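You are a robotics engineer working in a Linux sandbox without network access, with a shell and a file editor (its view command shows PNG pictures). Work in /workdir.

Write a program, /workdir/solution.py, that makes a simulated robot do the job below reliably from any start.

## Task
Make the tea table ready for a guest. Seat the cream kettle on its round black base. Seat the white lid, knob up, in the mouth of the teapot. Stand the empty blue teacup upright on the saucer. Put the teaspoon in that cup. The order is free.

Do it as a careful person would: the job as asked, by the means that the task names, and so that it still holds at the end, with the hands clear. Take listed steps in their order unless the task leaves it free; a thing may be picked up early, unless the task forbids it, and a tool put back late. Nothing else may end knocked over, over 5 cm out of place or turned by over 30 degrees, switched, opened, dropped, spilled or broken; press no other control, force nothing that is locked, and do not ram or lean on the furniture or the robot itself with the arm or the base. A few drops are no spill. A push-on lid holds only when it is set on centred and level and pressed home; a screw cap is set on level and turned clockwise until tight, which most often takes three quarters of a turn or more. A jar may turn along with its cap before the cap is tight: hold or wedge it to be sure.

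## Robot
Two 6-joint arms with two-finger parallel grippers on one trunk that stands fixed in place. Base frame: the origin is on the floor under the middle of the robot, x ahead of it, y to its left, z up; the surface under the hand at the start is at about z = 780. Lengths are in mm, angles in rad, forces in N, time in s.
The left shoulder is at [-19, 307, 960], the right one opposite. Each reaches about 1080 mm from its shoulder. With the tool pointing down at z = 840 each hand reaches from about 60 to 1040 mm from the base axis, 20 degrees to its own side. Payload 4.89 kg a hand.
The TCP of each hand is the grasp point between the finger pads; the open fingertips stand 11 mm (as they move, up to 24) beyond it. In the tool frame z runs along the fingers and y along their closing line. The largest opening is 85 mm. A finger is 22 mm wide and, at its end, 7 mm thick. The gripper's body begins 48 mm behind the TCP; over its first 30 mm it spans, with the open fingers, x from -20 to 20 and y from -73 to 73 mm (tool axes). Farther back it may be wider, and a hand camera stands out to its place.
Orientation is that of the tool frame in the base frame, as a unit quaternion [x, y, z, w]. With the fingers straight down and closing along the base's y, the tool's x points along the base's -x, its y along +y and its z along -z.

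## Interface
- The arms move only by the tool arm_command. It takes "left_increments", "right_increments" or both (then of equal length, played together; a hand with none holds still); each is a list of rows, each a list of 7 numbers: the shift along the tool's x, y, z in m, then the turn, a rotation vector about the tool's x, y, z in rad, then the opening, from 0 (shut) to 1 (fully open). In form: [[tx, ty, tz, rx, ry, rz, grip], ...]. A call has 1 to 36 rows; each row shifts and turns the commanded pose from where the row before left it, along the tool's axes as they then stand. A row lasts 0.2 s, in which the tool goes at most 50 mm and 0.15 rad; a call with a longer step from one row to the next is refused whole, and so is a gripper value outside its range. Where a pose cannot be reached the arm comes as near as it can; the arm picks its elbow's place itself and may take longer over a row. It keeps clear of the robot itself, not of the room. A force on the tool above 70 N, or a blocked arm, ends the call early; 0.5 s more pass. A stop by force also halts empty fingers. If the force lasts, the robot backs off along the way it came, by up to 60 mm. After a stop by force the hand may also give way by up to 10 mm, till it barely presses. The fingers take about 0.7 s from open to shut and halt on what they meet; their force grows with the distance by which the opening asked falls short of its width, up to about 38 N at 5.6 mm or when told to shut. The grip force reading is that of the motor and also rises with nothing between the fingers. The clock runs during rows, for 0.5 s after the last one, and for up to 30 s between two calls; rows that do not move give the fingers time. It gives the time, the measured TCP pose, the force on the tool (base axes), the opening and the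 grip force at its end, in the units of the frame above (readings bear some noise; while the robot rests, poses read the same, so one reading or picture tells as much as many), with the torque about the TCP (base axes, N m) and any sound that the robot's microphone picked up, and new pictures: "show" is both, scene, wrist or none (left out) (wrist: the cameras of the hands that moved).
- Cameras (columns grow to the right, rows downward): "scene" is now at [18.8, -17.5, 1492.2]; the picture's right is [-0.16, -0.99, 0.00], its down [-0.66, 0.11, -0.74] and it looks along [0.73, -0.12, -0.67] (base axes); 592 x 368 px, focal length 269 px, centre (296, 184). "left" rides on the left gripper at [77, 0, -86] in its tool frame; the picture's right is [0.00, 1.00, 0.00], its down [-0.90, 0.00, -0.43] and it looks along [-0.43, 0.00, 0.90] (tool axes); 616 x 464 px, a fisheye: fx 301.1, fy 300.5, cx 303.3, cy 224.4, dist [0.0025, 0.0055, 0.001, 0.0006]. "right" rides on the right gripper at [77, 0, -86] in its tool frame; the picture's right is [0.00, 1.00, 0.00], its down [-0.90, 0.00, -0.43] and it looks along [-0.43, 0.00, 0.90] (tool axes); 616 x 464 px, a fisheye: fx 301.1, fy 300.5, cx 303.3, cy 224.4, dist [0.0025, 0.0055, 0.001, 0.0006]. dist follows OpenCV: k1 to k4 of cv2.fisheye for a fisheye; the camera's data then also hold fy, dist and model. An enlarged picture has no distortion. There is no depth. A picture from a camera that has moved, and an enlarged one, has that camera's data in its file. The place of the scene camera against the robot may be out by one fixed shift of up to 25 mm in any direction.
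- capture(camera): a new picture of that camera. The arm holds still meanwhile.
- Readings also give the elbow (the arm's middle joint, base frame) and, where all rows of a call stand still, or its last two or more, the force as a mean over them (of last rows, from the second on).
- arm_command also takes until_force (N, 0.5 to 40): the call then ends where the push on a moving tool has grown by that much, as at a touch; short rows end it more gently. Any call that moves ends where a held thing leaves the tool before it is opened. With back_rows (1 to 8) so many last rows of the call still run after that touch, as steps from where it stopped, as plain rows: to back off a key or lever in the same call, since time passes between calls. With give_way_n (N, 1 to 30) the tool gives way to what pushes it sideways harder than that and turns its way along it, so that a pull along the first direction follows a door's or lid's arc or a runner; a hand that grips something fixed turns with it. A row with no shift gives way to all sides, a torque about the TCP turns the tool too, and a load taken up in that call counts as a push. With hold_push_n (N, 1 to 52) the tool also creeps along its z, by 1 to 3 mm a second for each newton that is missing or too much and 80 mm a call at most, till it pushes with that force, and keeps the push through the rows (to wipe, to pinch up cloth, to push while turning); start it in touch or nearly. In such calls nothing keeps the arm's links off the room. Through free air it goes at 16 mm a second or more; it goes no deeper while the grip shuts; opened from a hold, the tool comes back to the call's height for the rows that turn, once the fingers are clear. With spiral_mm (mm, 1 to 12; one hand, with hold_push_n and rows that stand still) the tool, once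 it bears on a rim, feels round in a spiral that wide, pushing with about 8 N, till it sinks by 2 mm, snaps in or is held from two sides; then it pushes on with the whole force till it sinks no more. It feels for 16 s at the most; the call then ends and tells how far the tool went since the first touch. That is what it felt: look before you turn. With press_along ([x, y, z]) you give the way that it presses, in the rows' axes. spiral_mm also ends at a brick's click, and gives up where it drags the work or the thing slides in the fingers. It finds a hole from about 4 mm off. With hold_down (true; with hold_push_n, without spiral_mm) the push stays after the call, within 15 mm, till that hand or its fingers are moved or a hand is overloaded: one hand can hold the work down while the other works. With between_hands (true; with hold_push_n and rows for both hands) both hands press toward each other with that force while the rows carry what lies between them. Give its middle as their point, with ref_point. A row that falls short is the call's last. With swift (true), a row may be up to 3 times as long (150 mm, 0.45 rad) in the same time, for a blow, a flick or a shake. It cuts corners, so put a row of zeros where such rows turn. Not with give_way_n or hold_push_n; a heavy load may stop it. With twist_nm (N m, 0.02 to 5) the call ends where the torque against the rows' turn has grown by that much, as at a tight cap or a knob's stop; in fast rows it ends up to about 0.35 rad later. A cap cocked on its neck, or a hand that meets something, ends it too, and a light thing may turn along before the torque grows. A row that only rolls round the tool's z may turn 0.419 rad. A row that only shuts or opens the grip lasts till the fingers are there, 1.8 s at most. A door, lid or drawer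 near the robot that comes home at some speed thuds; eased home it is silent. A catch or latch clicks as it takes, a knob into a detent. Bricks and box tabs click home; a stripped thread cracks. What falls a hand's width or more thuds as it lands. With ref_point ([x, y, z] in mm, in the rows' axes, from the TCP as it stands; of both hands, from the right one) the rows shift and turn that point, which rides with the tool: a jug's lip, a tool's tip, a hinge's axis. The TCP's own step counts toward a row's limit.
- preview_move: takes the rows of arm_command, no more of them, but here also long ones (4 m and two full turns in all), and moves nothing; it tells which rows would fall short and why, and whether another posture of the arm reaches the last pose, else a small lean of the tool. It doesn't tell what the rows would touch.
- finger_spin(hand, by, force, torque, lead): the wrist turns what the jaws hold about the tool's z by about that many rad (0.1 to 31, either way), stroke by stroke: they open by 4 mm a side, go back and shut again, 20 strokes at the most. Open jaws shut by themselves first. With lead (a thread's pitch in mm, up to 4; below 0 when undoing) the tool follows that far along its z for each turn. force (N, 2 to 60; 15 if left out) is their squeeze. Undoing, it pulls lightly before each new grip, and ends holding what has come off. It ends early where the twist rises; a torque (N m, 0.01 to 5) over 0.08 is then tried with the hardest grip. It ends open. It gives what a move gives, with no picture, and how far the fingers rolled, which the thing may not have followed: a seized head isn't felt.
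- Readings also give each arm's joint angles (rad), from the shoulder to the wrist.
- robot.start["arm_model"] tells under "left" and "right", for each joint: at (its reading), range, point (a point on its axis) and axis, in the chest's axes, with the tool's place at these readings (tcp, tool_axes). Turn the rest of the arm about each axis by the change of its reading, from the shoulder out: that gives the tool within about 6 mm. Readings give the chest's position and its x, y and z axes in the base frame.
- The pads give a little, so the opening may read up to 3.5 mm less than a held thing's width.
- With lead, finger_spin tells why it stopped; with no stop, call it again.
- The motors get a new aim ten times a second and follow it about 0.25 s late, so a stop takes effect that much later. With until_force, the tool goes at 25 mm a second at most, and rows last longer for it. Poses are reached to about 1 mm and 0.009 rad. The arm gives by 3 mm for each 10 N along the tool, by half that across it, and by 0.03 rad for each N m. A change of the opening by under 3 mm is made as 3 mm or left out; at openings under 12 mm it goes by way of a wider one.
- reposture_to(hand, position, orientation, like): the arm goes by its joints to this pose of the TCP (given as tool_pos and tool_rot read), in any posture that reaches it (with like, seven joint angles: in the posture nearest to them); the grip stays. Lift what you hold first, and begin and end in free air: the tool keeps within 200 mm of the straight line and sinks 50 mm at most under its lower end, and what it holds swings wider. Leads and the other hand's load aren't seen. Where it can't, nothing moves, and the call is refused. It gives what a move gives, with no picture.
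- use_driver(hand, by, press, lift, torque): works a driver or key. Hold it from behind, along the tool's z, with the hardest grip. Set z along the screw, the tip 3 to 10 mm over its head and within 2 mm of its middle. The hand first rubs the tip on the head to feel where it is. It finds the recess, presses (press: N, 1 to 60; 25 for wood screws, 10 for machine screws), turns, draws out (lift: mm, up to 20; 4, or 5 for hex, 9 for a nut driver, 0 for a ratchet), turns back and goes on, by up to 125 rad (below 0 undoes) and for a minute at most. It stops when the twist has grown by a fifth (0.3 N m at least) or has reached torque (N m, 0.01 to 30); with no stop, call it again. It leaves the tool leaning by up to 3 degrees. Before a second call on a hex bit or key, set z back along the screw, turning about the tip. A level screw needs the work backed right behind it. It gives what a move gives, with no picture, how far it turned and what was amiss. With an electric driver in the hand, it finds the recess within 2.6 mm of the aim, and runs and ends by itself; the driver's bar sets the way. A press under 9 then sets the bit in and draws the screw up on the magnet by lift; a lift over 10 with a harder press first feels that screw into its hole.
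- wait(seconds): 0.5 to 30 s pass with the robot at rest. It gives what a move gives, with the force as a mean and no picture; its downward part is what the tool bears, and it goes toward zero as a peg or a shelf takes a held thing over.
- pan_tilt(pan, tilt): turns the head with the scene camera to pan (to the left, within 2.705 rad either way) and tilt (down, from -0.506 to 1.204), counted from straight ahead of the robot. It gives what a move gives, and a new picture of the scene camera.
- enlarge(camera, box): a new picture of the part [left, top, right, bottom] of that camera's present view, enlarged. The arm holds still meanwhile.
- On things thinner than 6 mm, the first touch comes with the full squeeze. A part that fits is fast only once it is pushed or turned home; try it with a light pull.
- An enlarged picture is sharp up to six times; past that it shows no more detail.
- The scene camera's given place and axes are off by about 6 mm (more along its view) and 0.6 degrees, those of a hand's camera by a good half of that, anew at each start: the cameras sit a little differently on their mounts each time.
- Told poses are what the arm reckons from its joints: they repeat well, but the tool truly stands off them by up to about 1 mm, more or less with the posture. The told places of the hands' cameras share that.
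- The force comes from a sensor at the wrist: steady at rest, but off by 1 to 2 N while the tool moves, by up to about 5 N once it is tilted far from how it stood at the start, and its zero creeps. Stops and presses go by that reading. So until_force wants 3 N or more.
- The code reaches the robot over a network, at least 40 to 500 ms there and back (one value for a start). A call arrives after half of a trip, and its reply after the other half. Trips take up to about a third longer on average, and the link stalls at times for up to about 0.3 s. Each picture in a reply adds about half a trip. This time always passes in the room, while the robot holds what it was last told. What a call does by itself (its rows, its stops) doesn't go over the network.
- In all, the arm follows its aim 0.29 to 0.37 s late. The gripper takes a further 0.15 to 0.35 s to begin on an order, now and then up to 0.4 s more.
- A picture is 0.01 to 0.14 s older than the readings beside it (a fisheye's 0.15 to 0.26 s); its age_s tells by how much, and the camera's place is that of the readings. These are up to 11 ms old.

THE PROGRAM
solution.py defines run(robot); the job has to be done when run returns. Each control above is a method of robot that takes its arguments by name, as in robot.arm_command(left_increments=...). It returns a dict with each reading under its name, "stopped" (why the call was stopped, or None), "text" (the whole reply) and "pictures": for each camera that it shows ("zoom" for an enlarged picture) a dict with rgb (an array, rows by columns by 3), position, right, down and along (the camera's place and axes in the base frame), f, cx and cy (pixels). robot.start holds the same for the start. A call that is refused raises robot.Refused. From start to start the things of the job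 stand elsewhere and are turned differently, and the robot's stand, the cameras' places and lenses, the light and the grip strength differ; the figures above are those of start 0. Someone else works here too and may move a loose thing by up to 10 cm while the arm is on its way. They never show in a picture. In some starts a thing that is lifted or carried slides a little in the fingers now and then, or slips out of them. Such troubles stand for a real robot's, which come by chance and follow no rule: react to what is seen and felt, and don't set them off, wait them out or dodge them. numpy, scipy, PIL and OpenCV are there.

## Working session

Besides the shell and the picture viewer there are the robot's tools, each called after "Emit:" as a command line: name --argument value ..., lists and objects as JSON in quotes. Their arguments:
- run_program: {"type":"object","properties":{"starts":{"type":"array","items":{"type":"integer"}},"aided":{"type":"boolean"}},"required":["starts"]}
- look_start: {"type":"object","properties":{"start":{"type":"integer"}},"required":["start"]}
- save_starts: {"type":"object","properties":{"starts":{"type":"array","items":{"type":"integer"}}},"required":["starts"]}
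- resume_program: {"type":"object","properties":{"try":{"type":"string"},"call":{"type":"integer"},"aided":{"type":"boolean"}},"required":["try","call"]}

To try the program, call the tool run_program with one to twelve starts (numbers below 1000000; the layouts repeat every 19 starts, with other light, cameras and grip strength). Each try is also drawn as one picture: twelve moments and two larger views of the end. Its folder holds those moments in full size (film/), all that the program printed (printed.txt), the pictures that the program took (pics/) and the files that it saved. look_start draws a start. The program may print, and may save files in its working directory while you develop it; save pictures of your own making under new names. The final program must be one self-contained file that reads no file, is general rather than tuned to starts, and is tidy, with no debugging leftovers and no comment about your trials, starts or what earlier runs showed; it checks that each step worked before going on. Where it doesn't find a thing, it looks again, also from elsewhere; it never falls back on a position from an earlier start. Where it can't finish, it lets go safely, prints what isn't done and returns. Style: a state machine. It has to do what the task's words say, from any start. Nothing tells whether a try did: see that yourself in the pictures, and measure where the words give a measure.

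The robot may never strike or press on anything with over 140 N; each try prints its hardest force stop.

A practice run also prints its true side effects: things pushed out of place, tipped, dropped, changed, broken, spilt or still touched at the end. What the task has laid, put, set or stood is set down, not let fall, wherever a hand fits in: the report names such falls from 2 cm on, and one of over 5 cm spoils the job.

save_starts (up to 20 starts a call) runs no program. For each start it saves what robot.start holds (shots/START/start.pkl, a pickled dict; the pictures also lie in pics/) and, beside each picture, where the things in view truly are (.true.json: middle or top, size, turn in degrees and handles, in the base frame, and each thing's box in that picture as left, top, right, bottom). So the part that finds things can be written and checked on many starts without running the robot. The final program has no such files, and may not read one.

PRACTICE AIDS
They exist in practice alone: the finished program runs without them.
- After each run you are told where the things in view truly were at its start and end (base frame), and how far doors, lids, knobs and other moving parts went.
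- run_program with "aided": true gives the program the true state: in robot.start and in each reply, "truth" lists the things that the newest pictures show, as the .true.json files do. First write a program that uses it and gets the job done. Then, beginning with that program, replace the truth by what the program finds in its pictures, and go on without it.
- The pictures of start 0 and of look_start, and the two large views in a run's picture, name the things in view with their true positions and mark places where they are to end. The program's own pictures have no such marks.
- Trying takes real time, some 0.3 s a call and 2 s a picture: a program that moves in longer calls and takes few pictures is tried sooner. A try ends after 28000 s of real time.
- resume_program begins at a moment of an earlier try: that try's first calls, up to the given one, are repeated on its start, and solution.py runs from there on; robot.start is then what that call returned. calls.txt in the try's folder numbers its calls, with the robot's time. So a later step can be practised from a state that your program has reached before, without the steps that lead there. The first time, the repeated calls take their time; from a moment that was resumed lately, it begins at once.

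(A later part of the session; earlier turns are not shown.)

View /tmp/ends.png

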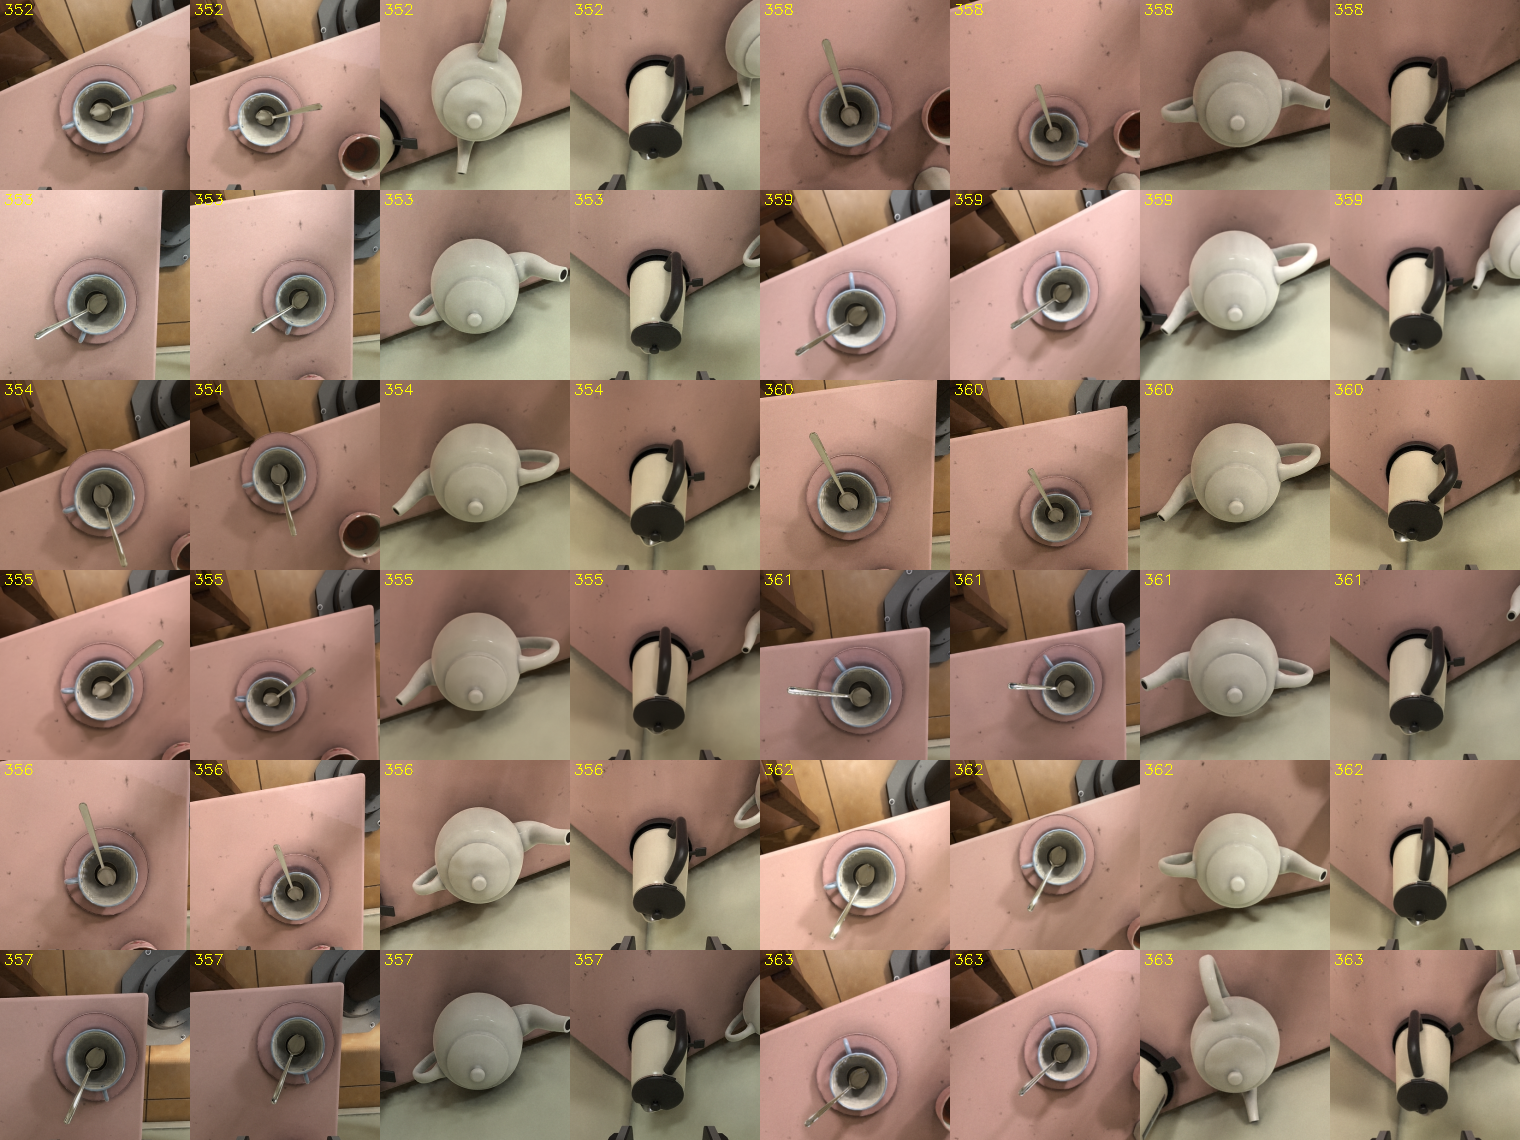

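View /tmp/two.png

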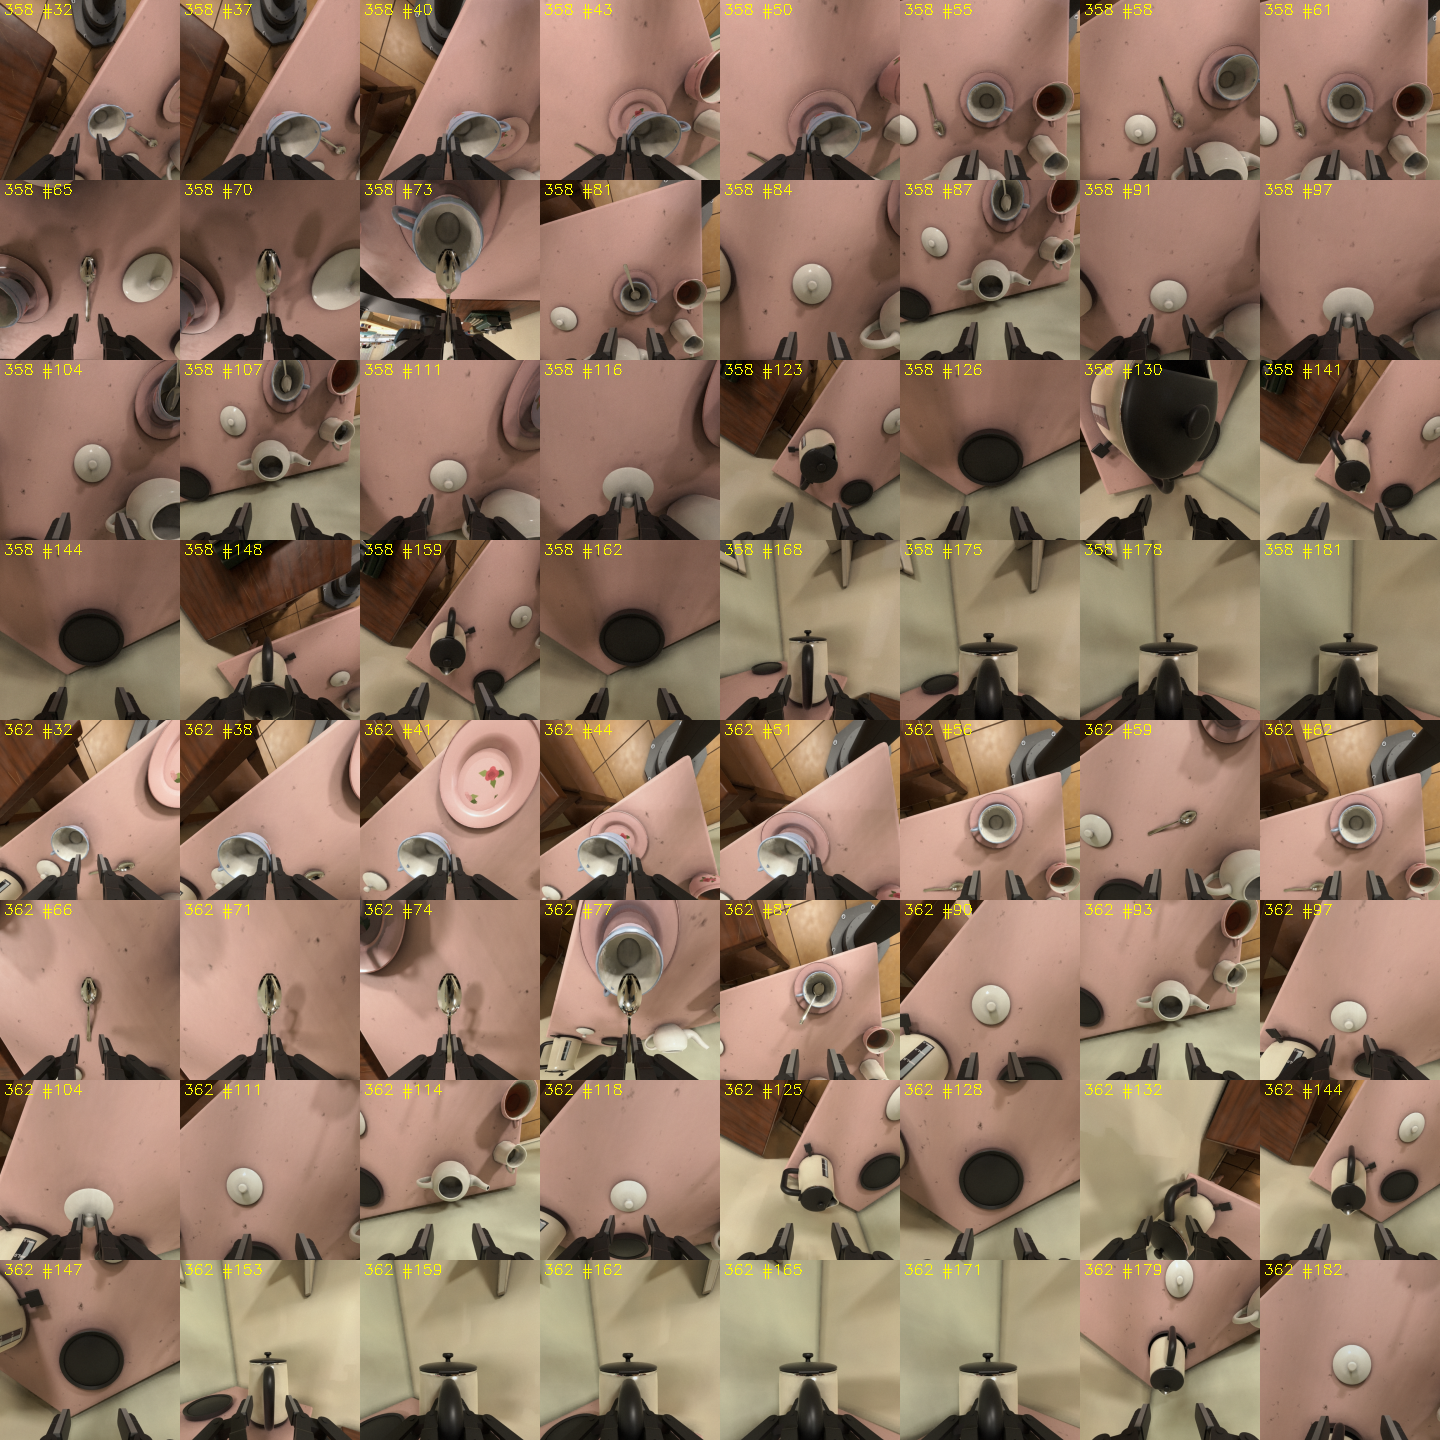

